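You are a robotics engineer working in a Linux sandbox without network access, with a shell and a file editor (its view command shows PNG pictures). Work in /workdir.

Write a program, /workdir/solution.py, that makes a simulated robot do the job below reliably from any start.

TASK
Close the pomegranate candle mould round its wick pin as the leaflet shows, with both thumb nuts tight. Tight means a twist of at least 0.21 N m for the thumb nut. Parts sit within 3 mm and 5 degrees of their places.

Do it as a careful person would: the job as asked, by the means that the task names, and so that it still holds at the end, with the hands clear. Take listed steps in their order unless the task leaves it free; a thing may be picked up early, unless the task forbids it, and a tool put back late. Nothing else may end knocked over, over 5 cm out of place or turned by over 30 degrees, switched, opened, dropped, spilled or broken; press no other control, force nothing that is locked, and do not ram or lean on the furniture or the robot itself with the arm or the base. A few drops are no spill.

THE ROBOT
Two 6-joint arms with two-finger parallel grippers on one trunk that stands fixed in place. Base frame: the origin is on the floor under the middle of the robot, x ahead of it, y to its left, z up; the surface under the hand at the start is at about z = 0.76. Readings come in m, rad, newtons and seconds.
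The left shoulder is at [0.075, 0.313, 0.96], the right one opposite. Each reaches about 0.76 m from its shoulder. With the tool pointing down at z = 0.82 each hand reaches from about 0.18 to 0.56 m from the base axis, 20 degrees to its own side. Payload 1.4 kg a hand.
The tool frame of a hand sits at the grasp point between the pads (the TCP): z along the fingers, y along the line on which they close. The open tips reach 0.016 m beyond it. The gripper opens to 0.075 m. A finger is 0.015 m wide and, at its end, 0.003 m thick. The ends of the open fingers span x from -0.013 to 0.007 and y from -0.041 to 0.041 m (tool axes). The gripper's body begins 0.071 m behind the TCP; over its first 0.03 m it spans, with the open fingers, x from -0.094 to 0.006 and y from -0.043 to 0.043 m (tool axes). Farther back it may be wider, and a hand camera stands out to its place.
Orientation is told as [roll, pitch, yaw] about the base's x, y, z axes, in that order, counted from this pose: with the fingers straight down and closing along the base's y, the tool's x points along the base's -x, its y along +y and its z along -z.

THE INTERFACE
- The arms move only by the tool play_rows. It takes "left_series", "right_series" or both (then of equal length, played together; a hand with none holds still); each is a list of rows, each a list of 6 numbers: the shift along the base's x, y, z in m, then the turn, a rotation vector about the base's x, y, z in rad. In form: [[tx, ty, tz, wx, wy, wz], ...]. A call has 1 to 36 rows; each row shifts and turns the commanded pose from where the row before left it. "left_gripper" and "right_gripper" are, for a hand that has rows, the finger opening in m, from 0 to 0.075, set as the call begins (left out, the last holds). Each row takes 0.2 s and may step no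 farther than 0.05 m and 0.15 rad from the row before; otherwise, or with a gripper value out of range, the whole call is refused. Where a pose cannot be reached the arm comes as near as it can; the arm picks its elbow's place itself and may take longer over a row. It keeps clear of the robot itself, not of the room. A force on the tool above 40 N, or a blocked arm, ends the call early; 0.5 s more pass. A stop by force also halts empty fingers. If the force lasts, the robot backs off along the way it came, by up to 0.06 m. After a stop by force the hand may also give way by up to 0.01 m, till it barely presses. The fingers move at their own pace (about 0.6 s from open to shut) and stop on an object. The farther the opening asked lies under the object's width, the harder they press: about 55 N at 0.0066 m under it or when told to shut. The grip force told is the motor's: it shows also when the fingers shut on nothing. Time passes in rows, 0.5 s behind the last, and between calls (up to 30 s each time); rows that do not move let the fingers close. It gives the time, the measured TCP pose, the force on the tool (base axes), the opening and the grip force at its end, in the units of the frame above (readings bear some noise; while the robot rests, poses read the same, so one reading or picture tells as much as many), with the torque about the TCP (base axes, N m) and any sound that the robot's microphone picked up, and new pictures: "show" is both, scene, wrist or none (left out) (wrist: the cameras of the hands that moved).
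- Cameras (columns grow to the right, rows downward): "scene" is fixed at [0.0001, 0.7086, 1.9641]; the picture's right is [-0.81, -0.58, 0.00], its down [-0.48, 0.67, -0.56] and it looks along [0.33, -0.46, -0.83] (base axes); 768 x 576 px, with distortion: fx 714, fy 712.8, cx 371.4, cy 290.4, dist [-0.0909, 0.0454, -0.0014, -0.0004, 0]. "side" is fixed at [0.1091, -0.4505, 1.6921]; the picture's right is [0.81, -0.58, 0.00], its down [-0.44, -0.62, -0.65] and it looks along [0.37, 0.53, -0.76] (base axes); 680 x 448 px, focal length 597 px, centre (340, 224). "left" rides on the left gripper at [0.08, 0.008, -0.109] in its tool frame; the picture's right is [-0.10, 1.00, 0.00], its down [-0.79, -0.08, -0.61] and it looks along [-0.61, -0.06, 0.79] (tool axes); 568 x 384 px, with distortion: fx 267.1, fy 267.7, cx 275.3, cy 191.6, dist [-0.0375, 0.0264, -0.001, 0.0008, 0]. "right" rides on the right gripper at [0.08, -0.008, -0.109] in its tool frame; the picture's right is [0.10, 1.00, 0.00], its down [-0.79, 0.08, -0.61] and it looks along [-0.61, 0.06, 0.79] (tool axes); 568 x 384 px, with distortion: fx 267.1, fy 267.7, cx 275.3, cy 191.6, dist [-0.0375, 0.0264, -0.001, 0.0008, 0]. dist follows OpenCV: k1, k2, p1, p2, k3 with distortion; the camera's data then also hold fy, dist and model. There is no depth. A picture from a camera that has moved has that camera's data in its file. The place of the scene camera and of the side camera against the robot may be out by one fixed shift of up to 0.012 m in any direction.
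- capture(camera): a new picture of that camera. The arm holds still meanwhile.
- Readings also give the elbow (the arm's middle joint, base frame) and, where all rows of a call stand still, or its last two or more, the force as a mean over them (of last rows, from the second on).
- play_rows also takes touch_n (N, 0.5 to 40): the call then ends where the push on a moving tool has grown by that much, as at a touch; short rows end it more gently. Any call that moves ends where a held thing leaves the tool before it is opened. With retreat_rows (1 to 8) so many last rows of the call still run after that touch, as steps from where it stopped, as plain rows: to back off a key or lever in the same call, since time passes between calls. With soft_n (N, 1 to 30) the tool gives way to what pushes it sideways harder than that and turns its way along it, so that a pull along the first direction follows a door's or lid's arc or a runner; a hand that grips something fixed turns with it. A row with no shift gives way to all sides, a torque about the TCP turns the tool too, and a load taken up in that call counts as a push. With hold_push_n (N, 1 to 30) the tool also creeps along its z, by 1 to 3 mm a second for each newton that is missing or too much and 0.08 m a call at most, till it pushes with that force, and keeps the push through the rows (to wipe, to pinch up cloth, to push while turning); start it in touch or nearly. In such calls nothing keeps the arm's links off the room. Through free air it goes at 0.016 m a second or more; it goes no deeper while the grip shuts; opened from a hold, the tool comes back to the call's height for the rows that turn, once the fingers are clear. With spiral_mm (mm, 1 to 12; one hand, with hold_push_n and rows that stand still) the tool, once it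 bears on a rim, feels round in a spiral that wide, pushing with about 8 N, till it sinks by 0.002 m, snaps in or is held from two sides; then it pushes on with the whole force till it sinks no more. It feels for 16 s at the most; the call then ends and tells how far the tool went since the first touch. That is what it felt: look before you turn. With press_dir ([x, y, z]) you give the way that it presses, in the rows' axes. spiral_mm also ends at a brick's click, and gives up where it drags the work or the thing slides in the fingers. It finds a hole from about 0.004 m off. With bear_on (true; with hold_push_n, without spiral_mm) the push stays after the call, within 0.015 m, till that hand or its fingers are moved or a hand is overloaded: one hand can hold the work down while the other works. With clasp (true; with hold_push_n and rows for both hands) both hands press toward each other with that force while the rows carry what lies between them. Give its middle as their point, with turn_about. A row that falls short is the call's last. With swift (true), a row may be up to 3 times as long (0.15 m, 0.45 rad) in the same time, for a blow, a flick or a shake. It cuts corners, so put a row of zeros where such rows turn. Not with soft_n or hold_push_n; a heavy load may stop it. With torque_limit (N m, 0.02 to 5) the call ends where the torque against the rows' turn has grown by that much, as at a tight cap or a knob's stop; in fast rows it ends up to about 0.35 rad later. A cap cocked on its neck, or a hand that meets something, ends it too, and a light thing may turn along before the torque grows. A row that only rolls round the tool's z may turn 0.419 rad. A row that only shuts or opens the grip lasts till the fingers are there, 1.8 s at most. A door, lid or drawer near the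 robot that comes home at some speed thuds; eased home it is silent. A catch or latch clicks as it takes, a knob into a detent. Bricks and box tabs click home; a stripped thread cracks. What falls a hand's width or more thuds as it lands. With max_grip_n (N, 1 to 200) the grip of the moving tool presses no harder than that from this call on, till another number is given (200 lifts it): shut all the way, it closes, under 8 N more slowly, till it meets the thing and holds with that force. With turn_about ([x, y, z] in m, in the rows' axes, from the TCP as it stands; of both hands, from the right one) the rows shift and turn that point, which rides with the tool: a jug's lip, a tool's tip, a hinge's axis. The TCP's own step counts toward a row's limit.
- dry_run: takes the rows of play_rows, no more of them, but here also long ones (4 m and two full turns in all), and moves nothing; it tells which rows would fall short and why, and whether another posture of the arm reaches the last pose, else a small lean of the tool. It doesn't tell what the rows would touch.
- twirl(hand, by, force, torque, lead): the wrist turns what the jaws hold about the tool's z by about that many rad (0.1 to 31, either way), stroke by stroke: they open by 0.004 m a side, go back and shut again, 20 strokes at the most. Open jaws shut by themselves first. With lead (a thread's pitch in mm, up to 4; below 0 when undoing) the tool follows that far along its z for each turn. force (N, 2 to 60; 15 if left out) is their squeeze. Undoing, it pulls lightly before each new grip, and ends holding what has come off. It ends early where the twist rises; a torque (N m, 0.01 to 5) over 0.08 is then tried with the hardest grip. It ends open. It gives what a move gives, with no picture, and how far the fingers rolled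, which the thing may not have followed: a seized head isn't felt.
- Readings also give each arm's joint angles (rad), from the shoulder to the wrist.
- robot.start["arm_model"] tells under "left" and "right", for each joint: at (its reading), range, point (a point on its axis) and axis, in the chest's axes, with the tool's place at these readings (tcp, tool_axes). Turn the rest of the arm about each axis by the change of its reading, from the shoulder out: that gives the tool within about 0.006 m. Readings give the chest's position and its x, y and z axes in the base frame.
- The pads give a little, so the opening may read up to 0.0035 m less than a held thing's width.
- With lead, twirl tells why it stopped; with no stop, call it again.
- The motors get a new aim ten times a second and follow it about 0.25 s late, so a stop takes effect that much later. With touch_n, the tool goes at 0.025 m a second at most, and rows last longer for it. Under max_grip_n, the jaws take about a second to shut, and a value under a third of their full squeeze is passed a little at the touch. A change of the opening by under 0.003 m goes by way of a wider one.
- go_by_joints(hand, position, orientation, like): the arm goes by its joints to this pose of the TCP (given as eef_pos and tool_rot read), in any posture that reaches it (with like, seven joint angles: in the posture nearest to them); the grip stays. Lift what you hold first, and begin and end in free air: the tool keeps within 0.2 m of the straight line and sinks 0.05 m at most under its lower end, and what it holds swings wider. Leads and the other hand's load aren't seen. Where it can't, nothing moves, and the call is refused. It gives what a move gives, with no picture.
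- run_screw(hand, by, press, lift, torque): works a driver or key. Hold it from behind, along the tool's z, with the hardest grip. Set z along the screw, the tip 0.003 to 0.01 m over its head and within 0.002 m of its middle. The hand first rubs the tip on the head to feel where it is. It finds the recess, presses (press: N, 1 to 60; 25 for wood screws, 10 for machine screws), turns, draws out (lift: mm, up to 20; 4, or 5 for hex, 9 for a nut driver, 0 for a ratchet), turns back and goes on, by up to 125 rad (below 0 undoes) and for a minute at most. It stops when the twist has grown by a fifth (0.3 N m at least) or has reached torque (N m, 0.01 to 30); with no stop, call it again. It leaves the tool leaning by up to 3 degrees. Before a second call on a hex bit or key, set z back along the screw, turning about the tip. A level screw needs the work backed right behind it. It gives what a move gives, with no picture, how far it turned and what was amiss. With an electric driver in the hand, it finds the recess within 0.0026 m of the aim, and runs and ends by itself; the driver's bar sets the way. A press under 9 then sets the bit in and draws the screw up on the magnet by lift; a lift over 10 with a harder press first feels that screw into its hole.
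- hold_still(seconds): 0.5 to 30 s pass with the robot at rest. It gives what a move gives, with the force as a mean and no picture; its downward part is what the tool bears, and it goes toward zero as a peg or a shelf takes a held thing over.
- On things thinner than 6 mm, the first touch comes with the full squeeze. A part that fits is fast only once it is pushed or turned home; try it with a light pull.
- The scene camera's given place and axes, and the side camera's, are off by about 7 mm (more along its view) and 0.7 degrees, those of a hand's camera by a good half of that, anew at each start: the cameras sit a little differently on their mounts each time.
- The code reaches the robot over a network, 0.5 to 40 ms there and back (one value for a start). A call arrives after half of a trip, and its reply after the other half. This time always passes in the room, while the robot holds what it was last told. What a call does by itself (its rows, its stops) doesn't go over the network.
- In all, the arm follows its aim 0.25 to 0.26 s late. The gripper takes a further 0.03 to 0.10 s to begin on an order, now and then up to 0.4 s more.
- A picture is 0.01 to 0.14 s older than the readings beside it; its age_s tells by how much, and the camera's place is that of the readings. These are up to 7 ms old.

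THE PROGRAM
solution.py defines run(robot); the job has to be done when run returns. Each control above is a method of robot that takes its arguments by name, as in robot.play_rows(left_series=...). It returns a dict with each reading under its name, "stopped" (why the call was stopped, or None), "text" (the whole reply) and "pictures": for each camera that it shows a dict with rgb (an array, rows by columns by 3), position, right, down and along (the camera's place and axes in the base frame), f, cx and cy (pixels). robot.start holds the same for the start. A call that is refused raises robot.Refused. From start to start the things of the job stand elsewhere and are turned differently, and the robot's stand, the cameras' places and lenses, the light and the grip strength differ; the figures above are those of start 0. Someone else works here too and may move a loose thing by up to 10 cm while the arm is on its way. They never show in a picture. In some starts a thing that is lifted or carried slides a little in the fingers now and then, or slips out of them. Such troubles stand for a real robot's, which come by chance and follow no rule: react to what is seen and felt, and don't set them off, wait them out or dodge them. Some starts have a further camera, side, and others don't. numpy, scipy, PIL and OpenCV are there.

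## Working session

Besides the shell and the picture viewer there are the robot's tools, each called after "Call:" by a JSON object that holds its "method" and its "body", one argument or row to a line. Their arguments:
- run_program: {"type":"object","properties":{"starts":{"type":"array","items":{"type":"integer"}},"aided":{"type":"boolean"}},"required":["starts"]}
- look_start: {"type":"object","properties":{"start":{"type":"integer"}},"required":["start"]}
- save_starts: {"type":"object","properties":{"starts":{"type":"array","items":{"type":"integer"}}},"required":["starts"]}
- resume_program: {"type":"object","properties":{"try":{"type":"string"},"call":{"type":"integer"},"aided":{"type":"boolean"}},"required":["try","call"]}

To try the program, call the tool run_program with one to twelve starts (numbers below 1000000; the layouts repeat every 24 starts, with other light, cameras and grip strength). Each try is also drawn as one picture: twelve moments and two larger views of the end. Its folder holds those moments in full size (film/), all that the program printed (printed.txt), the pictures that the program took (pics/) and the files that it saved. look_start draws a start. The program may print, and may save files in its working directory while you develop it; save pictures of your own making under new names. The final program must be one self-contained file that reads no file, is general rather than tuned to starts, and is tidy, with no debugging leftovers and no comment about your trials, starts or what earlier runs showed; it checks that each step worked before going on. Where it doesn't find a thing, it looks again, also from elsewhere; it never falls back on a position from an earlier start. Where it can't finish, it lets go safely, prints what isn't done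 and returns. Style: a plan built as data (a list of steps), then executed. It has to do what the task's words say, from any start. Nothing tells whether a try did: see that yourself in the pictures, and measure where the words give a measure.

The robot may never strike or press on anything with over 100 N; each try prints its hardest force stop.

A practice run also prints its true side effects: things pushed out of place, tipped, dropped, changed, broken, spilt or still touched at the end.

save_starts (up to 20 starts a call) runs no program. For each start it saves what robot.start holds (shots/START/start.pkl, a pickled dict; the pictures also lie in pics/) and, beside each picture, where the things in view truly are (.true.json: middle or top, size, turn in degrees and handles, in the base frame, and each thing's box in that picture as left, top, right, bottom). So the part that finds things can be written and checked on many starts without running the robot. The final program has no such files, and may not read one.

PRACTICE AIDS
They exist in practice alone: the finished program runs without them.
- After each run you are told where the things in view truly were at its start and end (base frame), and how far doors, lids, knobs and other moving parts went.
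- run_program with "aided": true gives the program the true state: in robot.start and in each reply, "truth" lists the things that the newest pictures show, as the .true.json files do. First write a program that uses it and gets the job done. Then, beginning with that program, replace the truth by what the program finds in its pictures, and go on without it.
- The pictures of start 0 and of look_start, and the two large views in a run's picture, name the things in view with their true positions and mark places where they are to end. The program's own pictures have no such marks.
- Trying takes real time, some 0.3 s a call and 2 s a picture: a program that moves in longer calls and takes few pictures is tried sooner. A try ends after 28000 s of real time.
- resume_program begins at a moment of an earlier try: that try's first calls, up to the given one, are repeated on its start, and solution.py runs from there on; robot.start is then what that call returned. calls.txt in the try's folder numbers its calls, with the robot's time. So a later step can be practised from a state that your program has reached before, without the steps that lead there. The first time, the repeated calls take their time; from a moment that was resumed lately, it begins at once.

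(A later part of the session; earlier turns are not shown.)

Call:
{"method": "run_program", "body": {
  "starts": [28,4,9,23,21,1,2,6,7,10,11,16],
  "aided": true
}}

```text
start 28: the program ran to its end; ended at 1238 s after 652 calls; force stops 1, the hardest at 40 N; side effects: none; picture: runs/026_start28/film.png
truly, at the start (base frame, m): mould clamp plate middle [0.451, 0.046, 0.803], turned -101.0 degrees; lower mould half middle [0.633, 0.243, 0.786], turned -86.0 degrees; wick pin middle [0.569, 0.276, 0.815], turned -91.0 degrees; upper mould half middle [0.641, -0.263, 0.784], turned -8.0 degrees; thumb nut middle [0.536, -0.359, 0.769], turned 51.0 degrees; thumb nut middle [0.517, -0.13, 0.778], turned -111.0 degrees; craft stick middle [0.47, 0.485, 0.761], turned -92.0 degrees; upper mould board middle [0.516, -0.223, 0.764], turned -90.0 degrees; craft stick middle [0.483, 0.474, 0.761], turned -92.0 degrees; craft stick middle [0.497, 0.491, 0.761], turned -90.0 degrees; craft stick middle [0.512, 0.469, 0.761], turned -88.0 degrees; craft stick middle [0.537, 0.497, 0.761], turned -81.0 degrees; lower mould board middle [0.508, 0.276, 0.775], turned -91.0 degrees; craft stick middle [0.582, 0.465, 0.761], turned -66.0 degrees; kitchen scale middle [0.25, 0.83, 0.769], turned -90.0 degrees
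truly, at the end (base frame, m): mould clamp plate middle [0.452, 0.039, 0.803], turned -106.0 degrees; lower mould half middle [0.452, 0.04, 0.791], turned -106.0 degrees; wick pin middle [0.453, 0.041, 0.818], turned -129.0 degrees; upper mould half middle [0.453, 0.04, 0.823], turned -106.0 degrees; thumb nut middle [0.465, 0.084, 0.847], turned -70.0 degrees; thumb nut middle [0.44, -0.005, 0.847], turned 111.0 degrees; sponge middle [0.225, -0.63, 0.776]; craft stick middle [0.47, 0.485, 0.761], turned -92.0 degrees; craft stick middle [0.483, 0.474, 0.761], turned -92.0 degrees; craft stick middle [0.497, 0.491, 0.761], turned -90.0 degrees; craft stick middle [0.512, 0.469, 0.761], turned -88.0 degrees; lower mould board middle [0.506, 0.275, 0.775], turned -91.0 degrees; craft stick middle [0.537, 0.497, 0.761], turned -81.0 degrees; upper mould board middle [0.516, -0.223, 0.764], turned -90.0 degrees; craft stick middle [0.582, 0.465, 0.761], turned -66.0 degrees; steel wax pitcher middle [0.613, -0.526, 0.808], turned 60.0 degrees
truly, parts that move: kitchen scale tare button slides from 0 (shut) to 2 (open) mm: -0 at the start, -0 to -0 on the way, -0 at the end; left hot plate heat dial turns from 210 (shut) to 0 (open) degrees: 210 at the start, 210 to 210 on the way, 210 at the end
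   put aside lower mould half
   put aside upper mould half
The mould is closed and both thumb nuts are tight.
18:41:43 calls 652 pics 95 real 1354s (moves 1195, pics 70)

start 4: the program ran to its end; ended at 201 s after 114 calls; force stops 7, the hardest at 60 N; side effects: none; picture: runs/026_start4/film.png
truly, at the start (base frame, m): mould clamp plate middle [0.451, 0.046, 0.803], turned -101.0 degrees; lower mould half middle [0.633, 0.243, 0.786], turned -86.0 degrees; wick pin middle [0.569, 0.276, 0.815], turned -91.0 degrees; upper mould half middle [0.641, -0.263, 0.784], turned -8.0 degrees; thumb nut middle [0.536, -0.359, 0.769], turned 51.0 degrees; thumb nut middle [0.517, -0.13, 0.778], turned -111.0 degrees; sponge middle [0.225, -0.63, 0.776]; craft stick middle [0.47, 0.485, 0.761], turned -92.0 degrees; craft stick middle [0.483, 0.474, 0.761], turned -92.0 degrees; craft stick middle [0.497, 0.491, 0.761], turned -90.0 degrees; craft stick middle [0.512, 0.469, 0.761], turned -88.0 degrees; craft stick middle [0.537, 0.497, 0.761], turned -81.0 degrees; candle snuffer middle [0.257, -0.77, 0.775], turned 174.0 degrees; trivet middle [0.45, -0.71, 0.769], turned -85.0 degrees; lower mould board middle [0.508, 0.276, 0.775], turned -91.0 degrees; craft stick middle [0.582, 0.465, 0.761], turned -66.0 degrees
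truly, at the end (base frame, m): mould clamp plate middle [0.271, -0.037, 0.803], turned -123.0 degrees; lower mould half middle [0.283, -0.097, 0.817], turned -31.0 degrees; wick pin middle [0.562, 0.274, 0.815], turned -93.0 degrees; upper mould half middle [0.641, -0.263, 0.784], turned -8.0 degrees; thumb nut middle [0.536, -0.359, 0.769], turned 51.0 degrees; thumb nut middle [0.517, -0.13, 0.778], turned -111.0 degrees; craft stick middle [0.47, 0.485, 0.761], turned -92.0 degrees; craft stick middle [0.483, 0.474, 0.761], turned -92.0 degrees; sponge middle [0.225, -0.63, 0.776]; craft stick middle [0.497, 0.491, 0.761], turned -90.0 degrees; craft stick middle [0.512, 0.469, 0.761], turned -88.0 degrees; craft stick middle [0.537, 0.497, 0.761], turned -81.0 degrees; lower mould board middle [0.502, 0.275, 0.775], turned -91.0 degrees; upper mould board middle [0.516, -0.223, 0.764], turned -90.0 degrees; craft stick middle [0.582, 0.465, 0.761], turned -66.0 degrees; steel wax pitcher middle [0.613, -0.526, 0.808], turned 60.0 degrees
truly, parts that move: left hot plate heat dial turns from 210 (shut) to 0 (open) degrees: 210 at the start, 210 to 210 on the way, 210 at the end
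   put aside lower mould half
To put the lower half over the studs: the left hand was stopped on its way.
   put aside lower mould half
To put the lower half over the studs: the left hand was stopped on its way.
   put aside lower mould half
To put the lower half over the studs: the left hand was stopped on its way.
   put aside lower mould half
To put the lower half over the studs: the left hand was stopped on its way.
   put aside lower mould half
To put the lower half over the studs: the left hand was stopped on its way.
   put aside lower mould half
To put the lower half over the studs: the left hand was stopped on its way.
   put aside lower mould half
Not done: put the lower half over the studs; stand the wick pin in the lower half; close the mould with the upper half; start the first thumb nut; start the second thumb nut; tighten the first thumb nut; tighten the second thumb nut; make sure that the first thumb nut is still tight; leave the wick pin upright.
18:22:05 calls 114 pics 26 real 205s (moves 139, pics 22)

start 9: the program ran to its end; ended at 1320 s after 712 calls; force stops 0; side effects: none; picture: runs/026_start9/film.png
truly, at the start (base frame, m): mould clamp plate middle [0.456, 0.043, 0.803], turned -83.0 degrees; lower mould half middle [0.372, 0.234, 0.786], turned -113.0 degrees; wick pin middle [0.549, 0.307, 0.816], turned -93.0 degrees; upper mould half middle [0.471, -0.131, 0.784], turned -42.0 degrees; thumb nut middle [0.584, -0.315, 0.769], turned 91.0 degrees; thumb nut middle [0.582, -0.149, 0.778], turned 179.0 degrees; sponge middle [0.225, -0.58, 0.776]; lower mould board middle [0.488, 0.31, 0.775], turned -93.0 degrees; candle snuffer middle [0.257, -0.72, 0.775], turned 174.0 degrees; trivet middle [0.45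, -0.66, 0.769], turned -85.0 degrees; steel wax pitcher middle [0.613, -0.476, 0.808], turned 60.0 degrees
truly, at the end (base frame, m): mould clamp plate middle [0.457, 0.043, 0.803], turned -83.0 degrees; lower mould half middle [0.457, 0.043, 0.791], turned 97.0 degrees; wick pin middle [0.457, 0.043, 0.818], turned -132.0 degrees; upper mould half middle [0.457, 0.043, 0.823], turned -83.0 degrees; thumb nut middle [0.451, 0.089, 0.847], turned -3.0 degrees; thumb nut middle [0.462, -0.002, 0.847], turned 75.0 degrees; sponge middle [0.225, -0.58, 0.776]; craft stick middle [0.47, 0.535, 0.761], turned -92.0 degrees; craft stick middle [0.483, 0.524, 0.761], turned -92.0 degrees; lower mould board middle [0.488, 0.31, 0.775], turned -93.0 degrees; craft stick middle [0.497, 0.541, 0.761], turned -90.0 degrees; craft stick middle [0.512, 0.519, 0.761], turned -88.0 degrees; craft stick middle [0.537, 0.547, 0.761], turned -81.0 degrees; trivet middle [0.45, -0.66, 0.769], turned -85.0 degrees; candle snuffer middle [0.257, -0.72, 0.775], turned 174.0 degrees; craft stick middle [0.582, 0.515, 0.761], turned -66.0 degrees
truly, parts that move: left hot plate heat dial turns from 210 (shut) to 0 (open) degrees: 210 at the start, 210 to 210 on the way, 210 at the end
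To start the second thumb nut: the fingers missed the thumb nut.
The mould is closed and both thumb nuts are tight.
18:42:10 calls 712 pics 114 real 1410s (moves 1237, pics 81)

start 23: the program ran to its end; ended at 1356 s after 738 calls; force stops 0; side effects: none; picture: runs/026_start23/film.png
truly, at the start (base frame, m): mould clamp plate middle [0.432, 0.135, 0.803], turned -97.0 degrees; lower mould half middle [0.4, 0.322, 0.786], turned 68.0 degrees; wick pin middle [0.556, 0.351, 0.816], turned -94.0 degrees; upper mould half middle [0.488, -0.239, 0.784], turned 11.0 degrees; thumb nut middle [0.599, 0.042, 0.769], turned 44.0 degrees; thumb nut middle [0.63, -0.104, 0.778], turned -18.0 degrees; sponge middle [0.225, -0.53, 0.776]; lower mould board middle [0.495, 0.354, 0.775], turned -94.0 degrees; trivet middle [0.45, -0.61, 0.769], turned -85.0 degrees; candle snuffer middle [0.258, -0.67, 0.775], turned 174.0 degrees; steel wax pitcher middle [0.613, -0.426, 0.808], turned 60.0 degrees; upper mould board middle [0.515, -0.142, 0.764], turned -87.0 degrees; craft stick middle [0.482, 0.574, 0.761], turned -91.0 degrees; craft stick middle [0.47, 0.585, 0.761], turned -92.0 degrees; craft stick middle [0.512, 0.569, 0.761], turned -88.0 degrees; craft stick middle [0.497, 0.591, 0.761], turned -90.0 degrees
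truly, at the end (base frame, m): mould clamp plate middle [0.431, 0.135, 0.803], turned -97.0 degrees; lower mould half middle [0.431, 0.135, 0.791], turned -98.0 degrees; wick pin middle [0.43, 0.136, 0.818], turned -127.0 degrees; upper mould half middle [0.432, 0.136, 0.823], turned -97.0 degrees; thumb nut middle [0.425, 0.09, 0.847], turned -102.0 degrees; thumb nut middle [0.437, 0.181, 0.847], turned -164.0 degrees; sponge middle [0.225, -0.53, 0.776]; lower mould board middle [0.495, 0.354, 0.775], turned -94.0 degrees; candle snuffer middle [0.258, -0.67, 0.775], turned 174.0 degrees; trivet middle [0.45, -0.61, 0.769], turned -85.0 degrees; craft stick middle [0.47, 0.585, 0.761], turned -92.0 degrees; craft stick middle [0.482, 0.574, 0.761], turned -91.0 degrees; craft stick middle [0.512, 0.569, 0.761], turned -88.0 degrees; craft stick middle [0.497, 0.591, 0.761], turned -90.0 degrees; craft stick middle [0.537, 0.597, 0.761], turned -81.0 degrees; steel wax pitcher middle [0.613, -0.426, 0.808], turned 60.0 degrees
truly, parts that move: left hot plate heat dial turns from 210 (shut) to 0 (open) degrees: 210 at the start, 210 to 210 on the way, 210 at the end
   put aside upper mould half
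To start the first thumb nut: the fingers missed the thumb nut.
To start the second thumb nut: the thumb nut isn't where it was.
   put aside thumb nut
The mould is closed and both thumb nuts are tight.
18:43:19 calls 738 pics 122 real 1448s (moves 1263, pics 84)

start 21: the program ran to its end; ended at 1231 s after 655 calls; force stops 0; side effects: none; picture: runs/026_start21/film.png
truly, at the start (base frame, m): mould clamp plate middle [0.456, 0.106, 0.803], turned -90.0 degrees; lower mould half middle [0.435, 0.383, 0.786], turned -157.0 degrees; wick pin middle [0.59, 0.326, 0.816], turned -93.0 degrees; upper mould half middle [0.431, -0.275, 0.784], turned 133.0 degrees; thumb nut middle [0.533, -0.233, 0.778], turned 50.0 degrees; thumb nut middle [0.636, 0.016, 0.769], turned -166.0 degrees; craft stick middle [0.47, 0.535, 0.761], turned -92.0 degrees; craft stick middle [0.482, 0.524, 0.761], turned -91.0 degrees; craft stick middle [0.497, 0.541, 0.761], turned -90.0 degrees; craft stick middle [0.512, 0.519, 0.761], turned -88.0 degrees; upper mould board middle [0.521, -0.207, 0.764], turned -84.0 degrees; craft stick middle [0.537, 0.547, 0.761], turned -81.0 degrees; lower mould board middle [0.529, 0.328, 0.775], turned -93.0 degrees; craft stick middle [0.582, 0.515, 0.761], turned -66.0 degrees; kitchen scale middle [0.25, 0.88, 0.769], turned -90.0 degrees
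truly, at the end (base frame, m): mould clamp plate middle [0.456, 0.106, 0.803], turned -90.0 degrees; lower mould half middle [0.457, 0.106, 0.791], turned 90.0 degrees; wick pin middle [0.455, 0.106, 0.818], turned -97.0 degrees; upper mould half middle [0.457, 0.106, 0.823], turned -90.0 degrees; thumb nut middle [0.456, 0.06, 0.847], turned -90.0 degrees; thumb nut middle [0.457, 0.152, 0.847], turned 124.0 degrees; sponge middle [0.225, -0.58, 0.776]; craft stick middle [0.47, 0.535, 0.761], turned -92.0 degrees; craft stick middle [0.482, 0.524, 0.761], turned -91.0 degrees; craft stick middle [0.497, 0.541, 0.761], turned -90.0 degrees; craft stick middle [0.512, 0.519, 0.761], turned -88.0 degrees; lower mould board middle [0.529, 0.328, 0.775], turned -93.0 degrees; trivet middle [0.45, -0.66, 0.769], turned -85.0 degrees; candle snuffer middle [0.258, -0.72, 0.775], turned 174.0 degrees; upper mould board middle [0.521, -0.207, 0.764], turned -84.0 degrees; steel wax pitcher middle [0.613, -0.476, 0.808], turned 60.0 degrees
truly, parts that move: left hot plate heat dial turns from 210 (shut) to 0 (open) degrees: 210 at the start, 210 to 210 on the way, 210 at the end
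   put aside thumb nut
The mould is closed and both thumb nuts are tight.
18:41:09 calls 655 pics 99 real 1348s (moves 1185, pics 68)

start 1: the program ran to its end; ended at 549 s after 335 calls; force stops 0; side effects: none; picture: runs/026_start1/film.png
truly, at the start (base frame, m): mould clamp plate middle [0.447, 0.057, 0.803], turned 179.0 degrees; lower mould half middle [0.437, 0.326, 0.786], turned 20.0 degrees; wick pin middle [0.543, 0.264, 0.816], turned -98.0 degrees; upper mould half middle [0.435, -0.146, 0.784], turned 59.0 degrees; thumb nut middle [0.649, -0.332, 0.769], turned -65.0 degrees; thumb nut middle [0.617, -0.204, 0.778], turned 155.0 degrees; sponge middle [0.225, -0.63, 0.776]; craft stick middle [0.47, 0.485, 0.761], turned -92.0 degrees; craft stick middle [0.483, 0.474, 0.761], turned -92.0 degrees; craft stick middle [0.497, 0.491, 0.761], turned -90.0 degrees; craft stick middle [0.512, 0.469, 0.761], turned -88.0 degrees; craft stick middle [0.537, 0.497, 0.761], turned -81.0 degrees; lower mould board middle [0.483, 0.272, 0.775], turned -98.0 degrees; candle snuffer middle [0.257, -0.77, 0.775], turned 174.0 degrees; trivet middle [0.45, -0.71, 0.769], turned -85.0 degrees; kitchen scale tare button middle [0.164, 0.775, 0.779], slid to -0.0 (shut 0.0, open 0.002)
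truly, at the end (base frame, m): mould clamp plate middle [0.447, 0.057, 0.803], turned 179.0 degrees; lower mould half middle [0.447, 0.056, 0.791], turned -1.0 degrees; wick pin middle [0.446, 0.058, 0.818], turned -117.0 degrees; upper mould half middle [0.206, -0.069, 0.775], turned 92.0 degrees; thumb nut middle [0.649, -0.332, 0.769], turned -65.0 degrees; thumb nut middle [0.617, -0.204, 0.778], turned 155.0 degrees; lower mould board middle [0.483, 0.272, 0.775], turned -98.0 degrees; sponge middle [0.225, -0.63, 0.776]; craft stick middle [0.47, 0.485, 0.761], turned -92.0 degrees; craft stick middle [0.483, 0.474, 0.761], turned -92.0 degrees; craft stick middle [0.512, 0.469, 0.761], turned -88.0 degrees; craft stick middle [0.497, 0.491, 0.761], turned -90.0 degrees; craft stick middle [0.537, 0.497, 0.761], turned -81.0 degrees; upper mould board middle [0.51, -0.24, 0.764], turned -90.0 degrees; craft stick middle [0.582, 0.465, 0.761], turned -66.0 degrees; trivet middle [0.45, -0.71, 0.769], turned -85.0 degrees
truly, parts that move: kitchen scale tare button slides from 0 (shut) to 2 (open) mm: -0 at the start, -0 to -0 on the way, -0 at the end; left hot plate heat dial turns from 210 (shut) to 0 (open) degrees: 210 at the start, 210 to 210 on the way, 210 at the end
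   put aside upper mould half
To close the mould with the upper half: the upper mould half isn't where it was.
To close the mould with the upper half: the fingers missed the upper mould half.
To close the mould with the upper half: the fingers missed the upper mould half.
To close the mould with the upper half: the fingers missed the upper mould half.
To close the mould with the upper half: the fingers missed the upper mould half.
To close the mould with the upper half: the fingers missed the upper mould half.
Not done: close the mould with the upper half; start the first thumb nut; start the second thumb nut; tighten the first thumb nut; tighten the second thumb nut; make sure that the first thumb nut is still tight; leave the wick pin upright.
18:28:29 calls 335 pics 80 real 529s (moves 365, pics 62)

start 2: the program ran to its end; ended at 1582 s after 898 calls; force stops 0; side effects: none; picture: runs/026_start2/film.png
truly, at the start (base frame, m): mould clamp plate middle [0.474, 0.041, 0.803], turned -82.0 degrees; lower mould half middle [0.381, 0.225, 0.786], turned 105.0 degrees; wick pin middle [0.533, 0.277, 0.816], turned -92.0 degrees; upper mould half middle [0.422, -0.22, 0.784], turned -155.0 degrees; thumb nut middle [0.644, -0.329, 0.778], turned -91.0 degrees; thumb nut middle [0.546, -0.103, 0.769], turned -114.0 degrees; lower mould board middle [0.472, 0.278, 0.775], turned -92.0 degrees; upper mould board middle [0.534, -0.267, 0.764], turned -91.0 degrees
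truly, at the end (base frame, m): mould clamp plate middle [0.475, 0.042, 0.803], turned -83.0 degrees; lower mould half middle [0.475, 0.042, 0.791], turned 97.0 degrees; wick pin middle [0.478, 0.04, 0.818], turned -121.0 degrees; upper mould half middle [0.475, 0.042, 0.823], turned -83.0 degrees; thumb nut middle [0.469, 0.087, 0.847], turned 156.0 degrees; thumb nut middle [0.48, -0.004, 0.847], turned 64.0 degrees; craft stick middle [0.47, 0.485, 0.761], turned -92.0 degrees; sponge middle [0.225, -0.63, 0.776]; craft stick middle [0.483, 0.474, 0.761], turned -92.0 degrees; craft stick middle [0.497, 0.491, 0.761], turned -90.0 degrees; lower mould board middle [0.472, 0.278, 0.775], turned -92.0 degrees; craft stick middle [0.512, 0.469, 0.761], turned -88.0 degrees; craft stick middle [0.537, 0.497, 0.761], turned -81.0 degrees; upper mould board middle [0.534, -0.267, 0.764], turned -91.0 degrees; craft stick middle [0.582, 0.465, 0.761], turned -66.0 degrees; steel wax pitcher middle [0.613, -0.526, 0.808], turned 60.0 degrees
truly, parts that move: kitchen scale tare button slides from 0 (shut) to 2 (open) mm: -0 at the start, -0 to -0 on the way, -0 at the end; left hot plate heat dial turns from 210 (shut) to 0 (open) degrees: 210 at the start, 210 to 210 on the way, 210 at the end
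To stand the wick pin in the lower half: the wick pin keeps leaning.
   put aside thumb nut
To leave the wick pin upright: the wick pin isn't in the mould.
To leave the wick pin upright: the wick pin isn't in the mould.
To leave the wick pin upright: the wick pin isn't in the mould.
To leave the wick pin upright: the wick pin isn't in the mould.
To leave the wick pin upright: the wick pin isn't in the mould.
To leave the wick pin upright: the wick pin isn't in the mould.
Not done: leave the wick pin upright.
18:46:24 calls 898 pics 155 real 1605s (moves 1406, pics 106)

start 6: the program ran to its end; ended at 1280 s after 666 calls; force stops 0; side effects: none; picture: runs/026_start6/film.png
truly, at the start (base frame, m): mould clamp plate middle [0.442, 0.024, 0.803], turned -90.0 degrees; lower mould half middle [0.494, 0.176, 0.786], turned 23.0 degrees; wick pin middle [0.528, 0.28, 0.816], turned -83.0 degrees; upper mould half middle [0.469, -0.321, 0.784], turned 14.0 degrees; thumb nut middle [0.635, -0.172, 0.778], turned -7.0 degrees; thumb nut middle [0.694, -0.266, 0.769], turned -121.0 degrees; sponge middle [0.225, -0.63, 0.776]; craft stick middle [0.47, 0.485, 0.761], turned -92.0 degrees; craft stick middle [0.483, 0.474, 0.761], turned -92.0 degrees; craft stick middle [0.497, 0.491, 0.761], turned -90.0 degrees; craft stick middle [0.512, 0.469, 0.761], turned -88.0 degrees; trivet middle [0.45, -0.71, 0.769], turned -85.0 degrees; craft stick middle [0.537, 0.497, 0.761], turned -81.0 degrees; candle snuffer middle [0.257, -0.77, 0.775], turned 174.0 degrees; lower mould board middle [0.468, 0.271, 0.775], turned -83.0 degrees; upper mould board middle [0.525, -0.25, 0.764], turned -77.0 degrees
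truly, at the end (base frame, m): mould clamp plate middle [0.443, 0.024, 0.803], turned -90.0 degrees; lower mould half middle [0.443, 0.024, 0.791], turned -90.0 degrees; wick pin middle [0.444, 0.026, 0.818], turned -132.0 degrees; upper mould half middle [0.443, 0.024, 0.823], turned -90.0 degrees; thumb nut middle [0.443, 0.07, 0.847], turned -109.0 degrees; thumb nut middle [0.443, -0.022, 0.847], turned -82.0 degrees; craft stick middle [0.47, 0.485, 0.761], turned -92.0 degrees; sponge middle [0.225, -0.63, 0.776]; craft stick middle [0.483, 0.474, 0.761], turned -92.0 degrees; craft stick middle [0.497, 0.491, 0.761], turned -90.0 degrees; lower mould board middle [0.468, 0.271, 0.775], turned -82.0 degrees; craft stick middle [0.512, 0.469, 0.761], turned -88.0 degrees; craft stick middle [0.537, 0.497, 0.761], turned -81.0 degrees; craft stick middle [0.582, 0.465, 0.761], turned -66.0 degrees; upper mould board middle [0.525, -0.25, 0.764], turned -77.0 degrees; trivet middle [0.45, -0.71, 0.769], turned -85.0 degrees
truly, parts that move: left hot plate heat dial turns from 210 (shut) to 0 (open) degrees: 210 at the start, 210 to 210 on the way, 210 at the end; kitchen scale tare button slides from 0 (shut) to 2 (open) mm: -0 at the start, -0 to -0 on the way, -0 at the end
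   put aside upper mould half
   put aside thumb nut
The mould is closed and both thumb nuts are tight.
18:41:31 calls 666 pics 103 real 1372s (moves 1198, pics 77)

start 7: the program ran to its end; ended at 1506 s after 846 calls; force stops 0; side effects: none; picture: runs/026_start7/film.png
truly, at the start (base frame, m): mould clamp plate middle [0.447, -0.019, 0.803], turned -98.0 degrees; lower mould half middle [0.609, 0.299, 0.786], turned -130.0 degrees; wick pin middle [0.568, 0.216, 0.816], turned -91.0 degrees; upper mould half middle [0.401, -0.182, 0.783], turned 152.0 degrees; thumb nut middle [0.54, -0.362, 0.778], turned 62.0 degrees; thumb nut middle [0.593, -0.1, 0.769], turned 159.0 degrees; craft stick middle [0.47, 0.435, 0.761], turned -92.0 degrees; craft stick middle [0.482, 0.424, 0.761], turned -91.0 degrees; sponge middle [0.225, -0.68, 0.776]; craft stick middle [0.497, 0.441, 0.761], turned -90.0 degrees; craft stick middle [0.512, 0.419, 0.761], turned -88.0 degrees; craft stick middle [0.537, 0.447, 0.761], turned -81.0 degrees; craft stick middle [0.582, 0.415, 0.761], turned -66.0 degrees; lower mould board middle [0.507, 0.216, 0.775], turned -91.0 degrees; kitchen scale middle [0.25, 0.78, 0.769], turned -90.0 degrees; candle snuffer middle [0.258, -0.82, 0.775], turned 174.0 degrees
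truly, at the end (base frame, m): mould clamp plate middle [0.447, -0.019, 0.803], turned -98.0 degrees; lower mould half middle [0.448, -0.019, 0.791], turned 82.0 degrees; wick pin middle [0.448, -0.021, 0.818], turned -132.0 degrees; upper mould half middle [0.447, -0.018, 0.823], turned -98.0 degrees; thumb nut middle [0.454, 0.027, 0.847], turned -62.0 degrees; thumb nut middle [0.441, -0.064, 0.847], turned 9.0 degrees; craft stick middle [0.47, 0.435, 0.761], turned -92.0 degrees; craft stick middle [0.482, 0.424, 0.761], turned -91.0 degrees; craft stick middle [0.497, 0.441, 0.761], turned -90.0 degrees; craft stick middle [0.512, 0.419, 0.761], turned -88.0 degrees; sponge middle [0.225, -0.68, 0.776]; craft stick middle [0.537, 0.447, 0.761], turned -81.0 degrees; upper mould board middle [0.526, -0.271, 0.764], turned -91.0 degrees; craft stick middle [0.582, 0.415, 0.761], turned -66.0 degrees; lower mould board middle [0.507, 0.216, 0.775], turned -91.0 degrees; steel wax pitcher middle [0.613, -0.576, 0.808], turned 60.0 degrees
truly, parts that move: kitchen scale tare button slides from 0 (shut) to 2 (open) mm: -0 at the start, -0 to -0 on the way, -0 at the end; left hot plate heat dial turns from 210 (shut) to 0 (open) degrees: 210 at the start, 210 to 210 on the way, 210 at the end
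To leave the wick pin upright: the wick pin keeps leaning.
To leave the wick pin upright: the wick pin keeps leaning.
The mould is closed and both thumb nuts are tight.
18:44:54 calls 846 pics 147 real 1516s (moves 1321, pics 100)

start 10: the program ran to its end; ended at 1242 s after 647 calls; force stops 0; side effects: none; picture: runs/026_start10/film.png
truly, at the start (base frame, m): mould clamp plate middle [0.452, -0.012, 0.803], turned -96.0 degrees; lower mould half middle [0.461, 0.285, 0.786], turned 2.0 degrees; wick pin middle [0.561, 0.206, 0.816], turned -86.0 degrees; upper mould half middle [0.375, -0.268, 0.783], turned -110.0 degrees; thumb nut middle [0.558, -0.348, 0.778], turned -59.0 degrees; thumb nut middle [0.556, -0.078, 0.769], turned 97.0 degrees; upper mould board middle [0.512, -0.268, 0.764], turned -94.0 degrees; lower mould board middle [0.5, 0.201, 0.775], turned -86.0 degrees
truly, at the end (base frame, m): mould clamp plate middle [0.452, -0.012, 0.803], turned -96.0 degrees; lower mould half middle [0.452, -0.012, 0.791], turned -96.0 degrees; wick pin middle [0.451, -0.011, 0.818], turned -112.0 degrees; upper mould half middle [0.453, -0.012, 0.823], turned -96.0 degrees; thumb nut middle [0.457, 0.034, 0.847], turned -135.0 degrees; thumb nut middle [0.447, -0.058, 0.847], turned -59.0 degrees; craft stick middle [0.47, 0.435, 0.761], turned -92.0 degrees; craft stick middle [0.483, 0.424, 0.761], turned -92.0 degrees; craft stick middle [0.497, 0.441, 0.761], turned -90.0 degrees; craft stick middle [0.512, 0.419, 0.761], turned -88.0 degrees; craft stick middle [0.537, 0.447, 0.761], turned -81.0 degrees; upper mould board middle [0.512, -0.268, 0.764], turned -94.0 degrees; sponge middle [0.225, -0.68, 0.776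]; craft stick middle [0.582, 0.415, 0.761], turned -66.0 degrees; lower mould board middle [0.5, 0.201, 0.775], turned -86.0 degrees; steel wax pitcher middle [0.613, -0.576, 0.808], turned 60.0 degrees
truly, parts that move: kitchen scale tare button slides from 0 (shut) to 2 (open) mm: -0 at the start, -0 to -0 on the way, -0 at the end; left hot plate heat dial turns from 210 (shut) to 0 (open) degrees: 210 at the start, 210 to 210 on the way, 210 at the end
To start the second thumb nut: the thumb nut isn't where it was.
The mould is closed and both thumb nuts are tight.
18:40:43 calls 647 pics 103 real 1294s (moves 1128, pics 73)

start 11: the program ran to its end; ended at 1236 s after 661 calls; force stops 0; side effects: none; picture: runs/026_start11/film.png
truly, at the start (base frame, m): mould clamp plate middle [0.444, -0.097, 0.803], turned -71.0 degrees; lower mould half middle [0.415, 0.224, 0.786], turned -38.0 degrees; wick pin middle [0.573, 0.143, 0.816], turned -99.0 degrees; upper mould half middle [0.388, -0.255, 0.783], turned -12.0 degrees; thumb nut middle [0.526, -0.223, 0.772], turned 58.0 degrees; thumb nut middle [0.505, -0.428, 0.778], turned -55.0 degrees; lower mould board middle [0.513, 0.152, 0.775], turned -99.0 degrees; upper mould board middle [0.51, -0.34, 0.764], turned -90.0 degrees; craft stick middle [0.483, 0.374, 0.761], turned -92.0 degrees; craft stick middle [0.47, 0.385, 0.761], turned -92.0 degrees
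truly, at the end (base frame, m): mould clamp plate middle [0.444, -0.097, 0.803], turned -71.0 degrees; lower mould half middle [0.444, -0.098, 0.791], turned -71.0 degrees; wick pin middle [0.446, -0.097, 0.818], turned -127.0 degrees; upper mould half middle [0.443, -0.097, 0.823], turned -71.0 degrees; thumb nut middle [0.428, -0.054, 0.847], turned -40.0 degrees; thumb nut middle [0.459, -0.14, 0.847], turned -165.0 degrees; craft stick middle [0.47, 0.385, 0.761], turned -92.0 degrees; craft stick middle [0.483, 0.374, 0.761], turned -92.0 degrees; craft stick middle [0.497, 0.391, 0.761], turned -90.0 degrees; craft stick middle [0.512, 0.369, 0.761], turned -88.0 degrees; upper mould board middle [0.51, -0.34, 0.764], turned -90.0 degrees; craft stick middle [0.537, 0.397, 0.761], turned -81.0 degrees; kitchen scale tare button middle [0.164, 0.675, 0.779], slid to -0.0 (shut 0.0, open 0.002); sponge middle [0.225, -0.73, 0.776]; craft stick middle [0.582, 0.365, 0.761], turned -66.0 degrees; kitchen scale middle [0.25, 0.73, 0.769], turned -90.0 degrees
truly, parts that move: left hot plate heat dial turns from 210 (shut) to 0 (open) degrees: 210 at the start, 210 to 210 on the way, 210 at the end; desk fan speed dial turns from 0 (shut) to 120 (open) degrees: 0 at the start, 0 to 0 on the way, 0 at the end; desk fan vanes turns from 0 (shut) to 180 (open) degrees: 0 at the start, 0 to 0 on the way, 0 at the end; kitchen scale tare button slides from 0 (shut) to 2 (open) mm: -0 at the start, -0 to -0 on the way, -0 at the end
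   put aside thumb nut
The mould is closed and both thumb nuts are tight.
18:41:25 calls 661 pics 104 real 1306s (moves 1144, pics 74)

start 16: the program ran to its end; ended at 1221 s after 647 calls; force stops 0; side effects: none; picture: runs/026_start16/film.png
truly, at the start (base frame, m): mould clamp plate middle [0.445, 0.031, 0.803], turned -108.0 degrees; lower mould half middle [0.44, 0.33, 0.786], turned 139.0 degrees; wick pin middle [0.558, 0.258, 0.816], turned -90.0 degrees; upper mould half middle [0.385, -0.173, 0.783], turned 158.0 degrees; thumb nut middle [0.615, -0.065, 0.769], turned 23.0 degrees; thumb nut middle [0.557, -0.286, 0.778], turned -76.0 degrees; sponge middle [0.225, -0.63, 0.776]; lower mould board middle [0.497, 0.258, 0.775], turned -90.0 degrees; upper mould board middle [0.519, -0.251, 0.764], turned -92.0 degrees; trivet middle [0.45, -0.71, 0.769], turned -85.0 degrees; steel wax pitcher middle [0.613, -0.526, 0.808], turned 60.0 degrees; candle snuffer middle [0.257, -0.77, 0.775], turned 174.0 degrees; craft stick middle [0.483, 0.474, 0.761], turned -92.0 degrees; craft stick middle [0.47, 0.485, 0.761], turned -92.0 degrees
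truly, at the end (base frame, m): mould clamp plate middle [0.445, 0.032, 0.803], turned -108.0 degrees; lower mould half middle [0.445, 0.031, 0.791], turned -109.0 degrees; wick pin middle [0.447, 0.03, 0.818], turned -117.0 degrees; upper mould half middle [0.445, 0.032, 0.823], turned -109.0 degrees; thumb nut middle [0.459, 0.075, 0.847], turned -69.0 degrees; thumb nut middle [0.43, -0.012, 0.847], turned 158.0 degrees; craft stick middle [0.47, 0.485, 0.761], turned -92.0 degrees; sponge middle [0.225, -0.63, 0.776]; craft stick middle [0.483, 0.474, 0.761], turned -92.0 degrees; craft stick middle [0.497, 0.491, 0.761], turned -90.0 degrees; craft stick middle [0.512, 0.469, 0.761], turned -88.0 degrees; craft stick middle [0.537, 0.497, 0.761], turned -81.0 degrees; lower mould board middle [0.497, 0.258, 0.775], turned -90.0 degrees; upper mould board middle [0.519, -0.251, 0.764], turned -92.0 degrees; craft stick middle [0.582, 0.465, 0.761], turned -66.0 degrees; steel wax pitcher middle [0.613, -0.526, 0.808], turned 60.0 degrees
truly, parts that move: kitchen scale tare button slides from 0 (shut) to 2 (open) mm: -0 at the start, -0 to -0 on the way, -0 at the end; left hot plate heat dial turns from 210 (shut) to 0 (open) degrees: 210 at the start, 210 to 210 on the way, 210 at the end
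The mould is closed and both thumb nuts are tight.
18:40:54 calls 647 pics 99 real 1305s (moves 1153, pics 69)
```

```bash
cd /workdir; ls; ls runs | tail -20; wc -l src/*
```

```text
build.sh
c6.pkl
c6.py
c7.py
c8.py
c9.py
cal.py
cal2.py
cal3.py
cal4.py
cal5.py
col.py
data.py
dev.py
devfoot.py
e1.py
e2.py
ed.py
ex1.py
ex_base.py
f1.py
f2.py
fing.py
fing2.py
fits.pkl
g1.py
g2.py
geo.py
kin.py
lib.py
mk.sh
mo.py
mont.py
off.py
p1.py
p2.py
p3.py
pics
q1.py
q2.py
runs
shots
solution.py
src
src_old
src_v1
src_v2
start0
t1.py
t2.py
t3.py
t4.py
tab.py
v
x1.py
x2.py
x3.py
x4.py
x5.py
x6.py
xb.py
023_start21
023_start22
023_start23
023_start28
023_start8
023_start9
024_start28
025_start28
026_start1
026_start10
026_start11
026_start16
026_start2
026_start21
026_start23
026_start28
026_start4
026_start6
026_start7
026_start9
   22 src/00_head.py
   89 src/10_geometry.py
  172 src/20_shapes.py
  218 src/30_vision.py
  212 src/40_arm.py
   88 src/50_belief.py
  300 src/60_scene.py
  246 src/70_handling.py
  219 src/80_job.py
 1566 total
```

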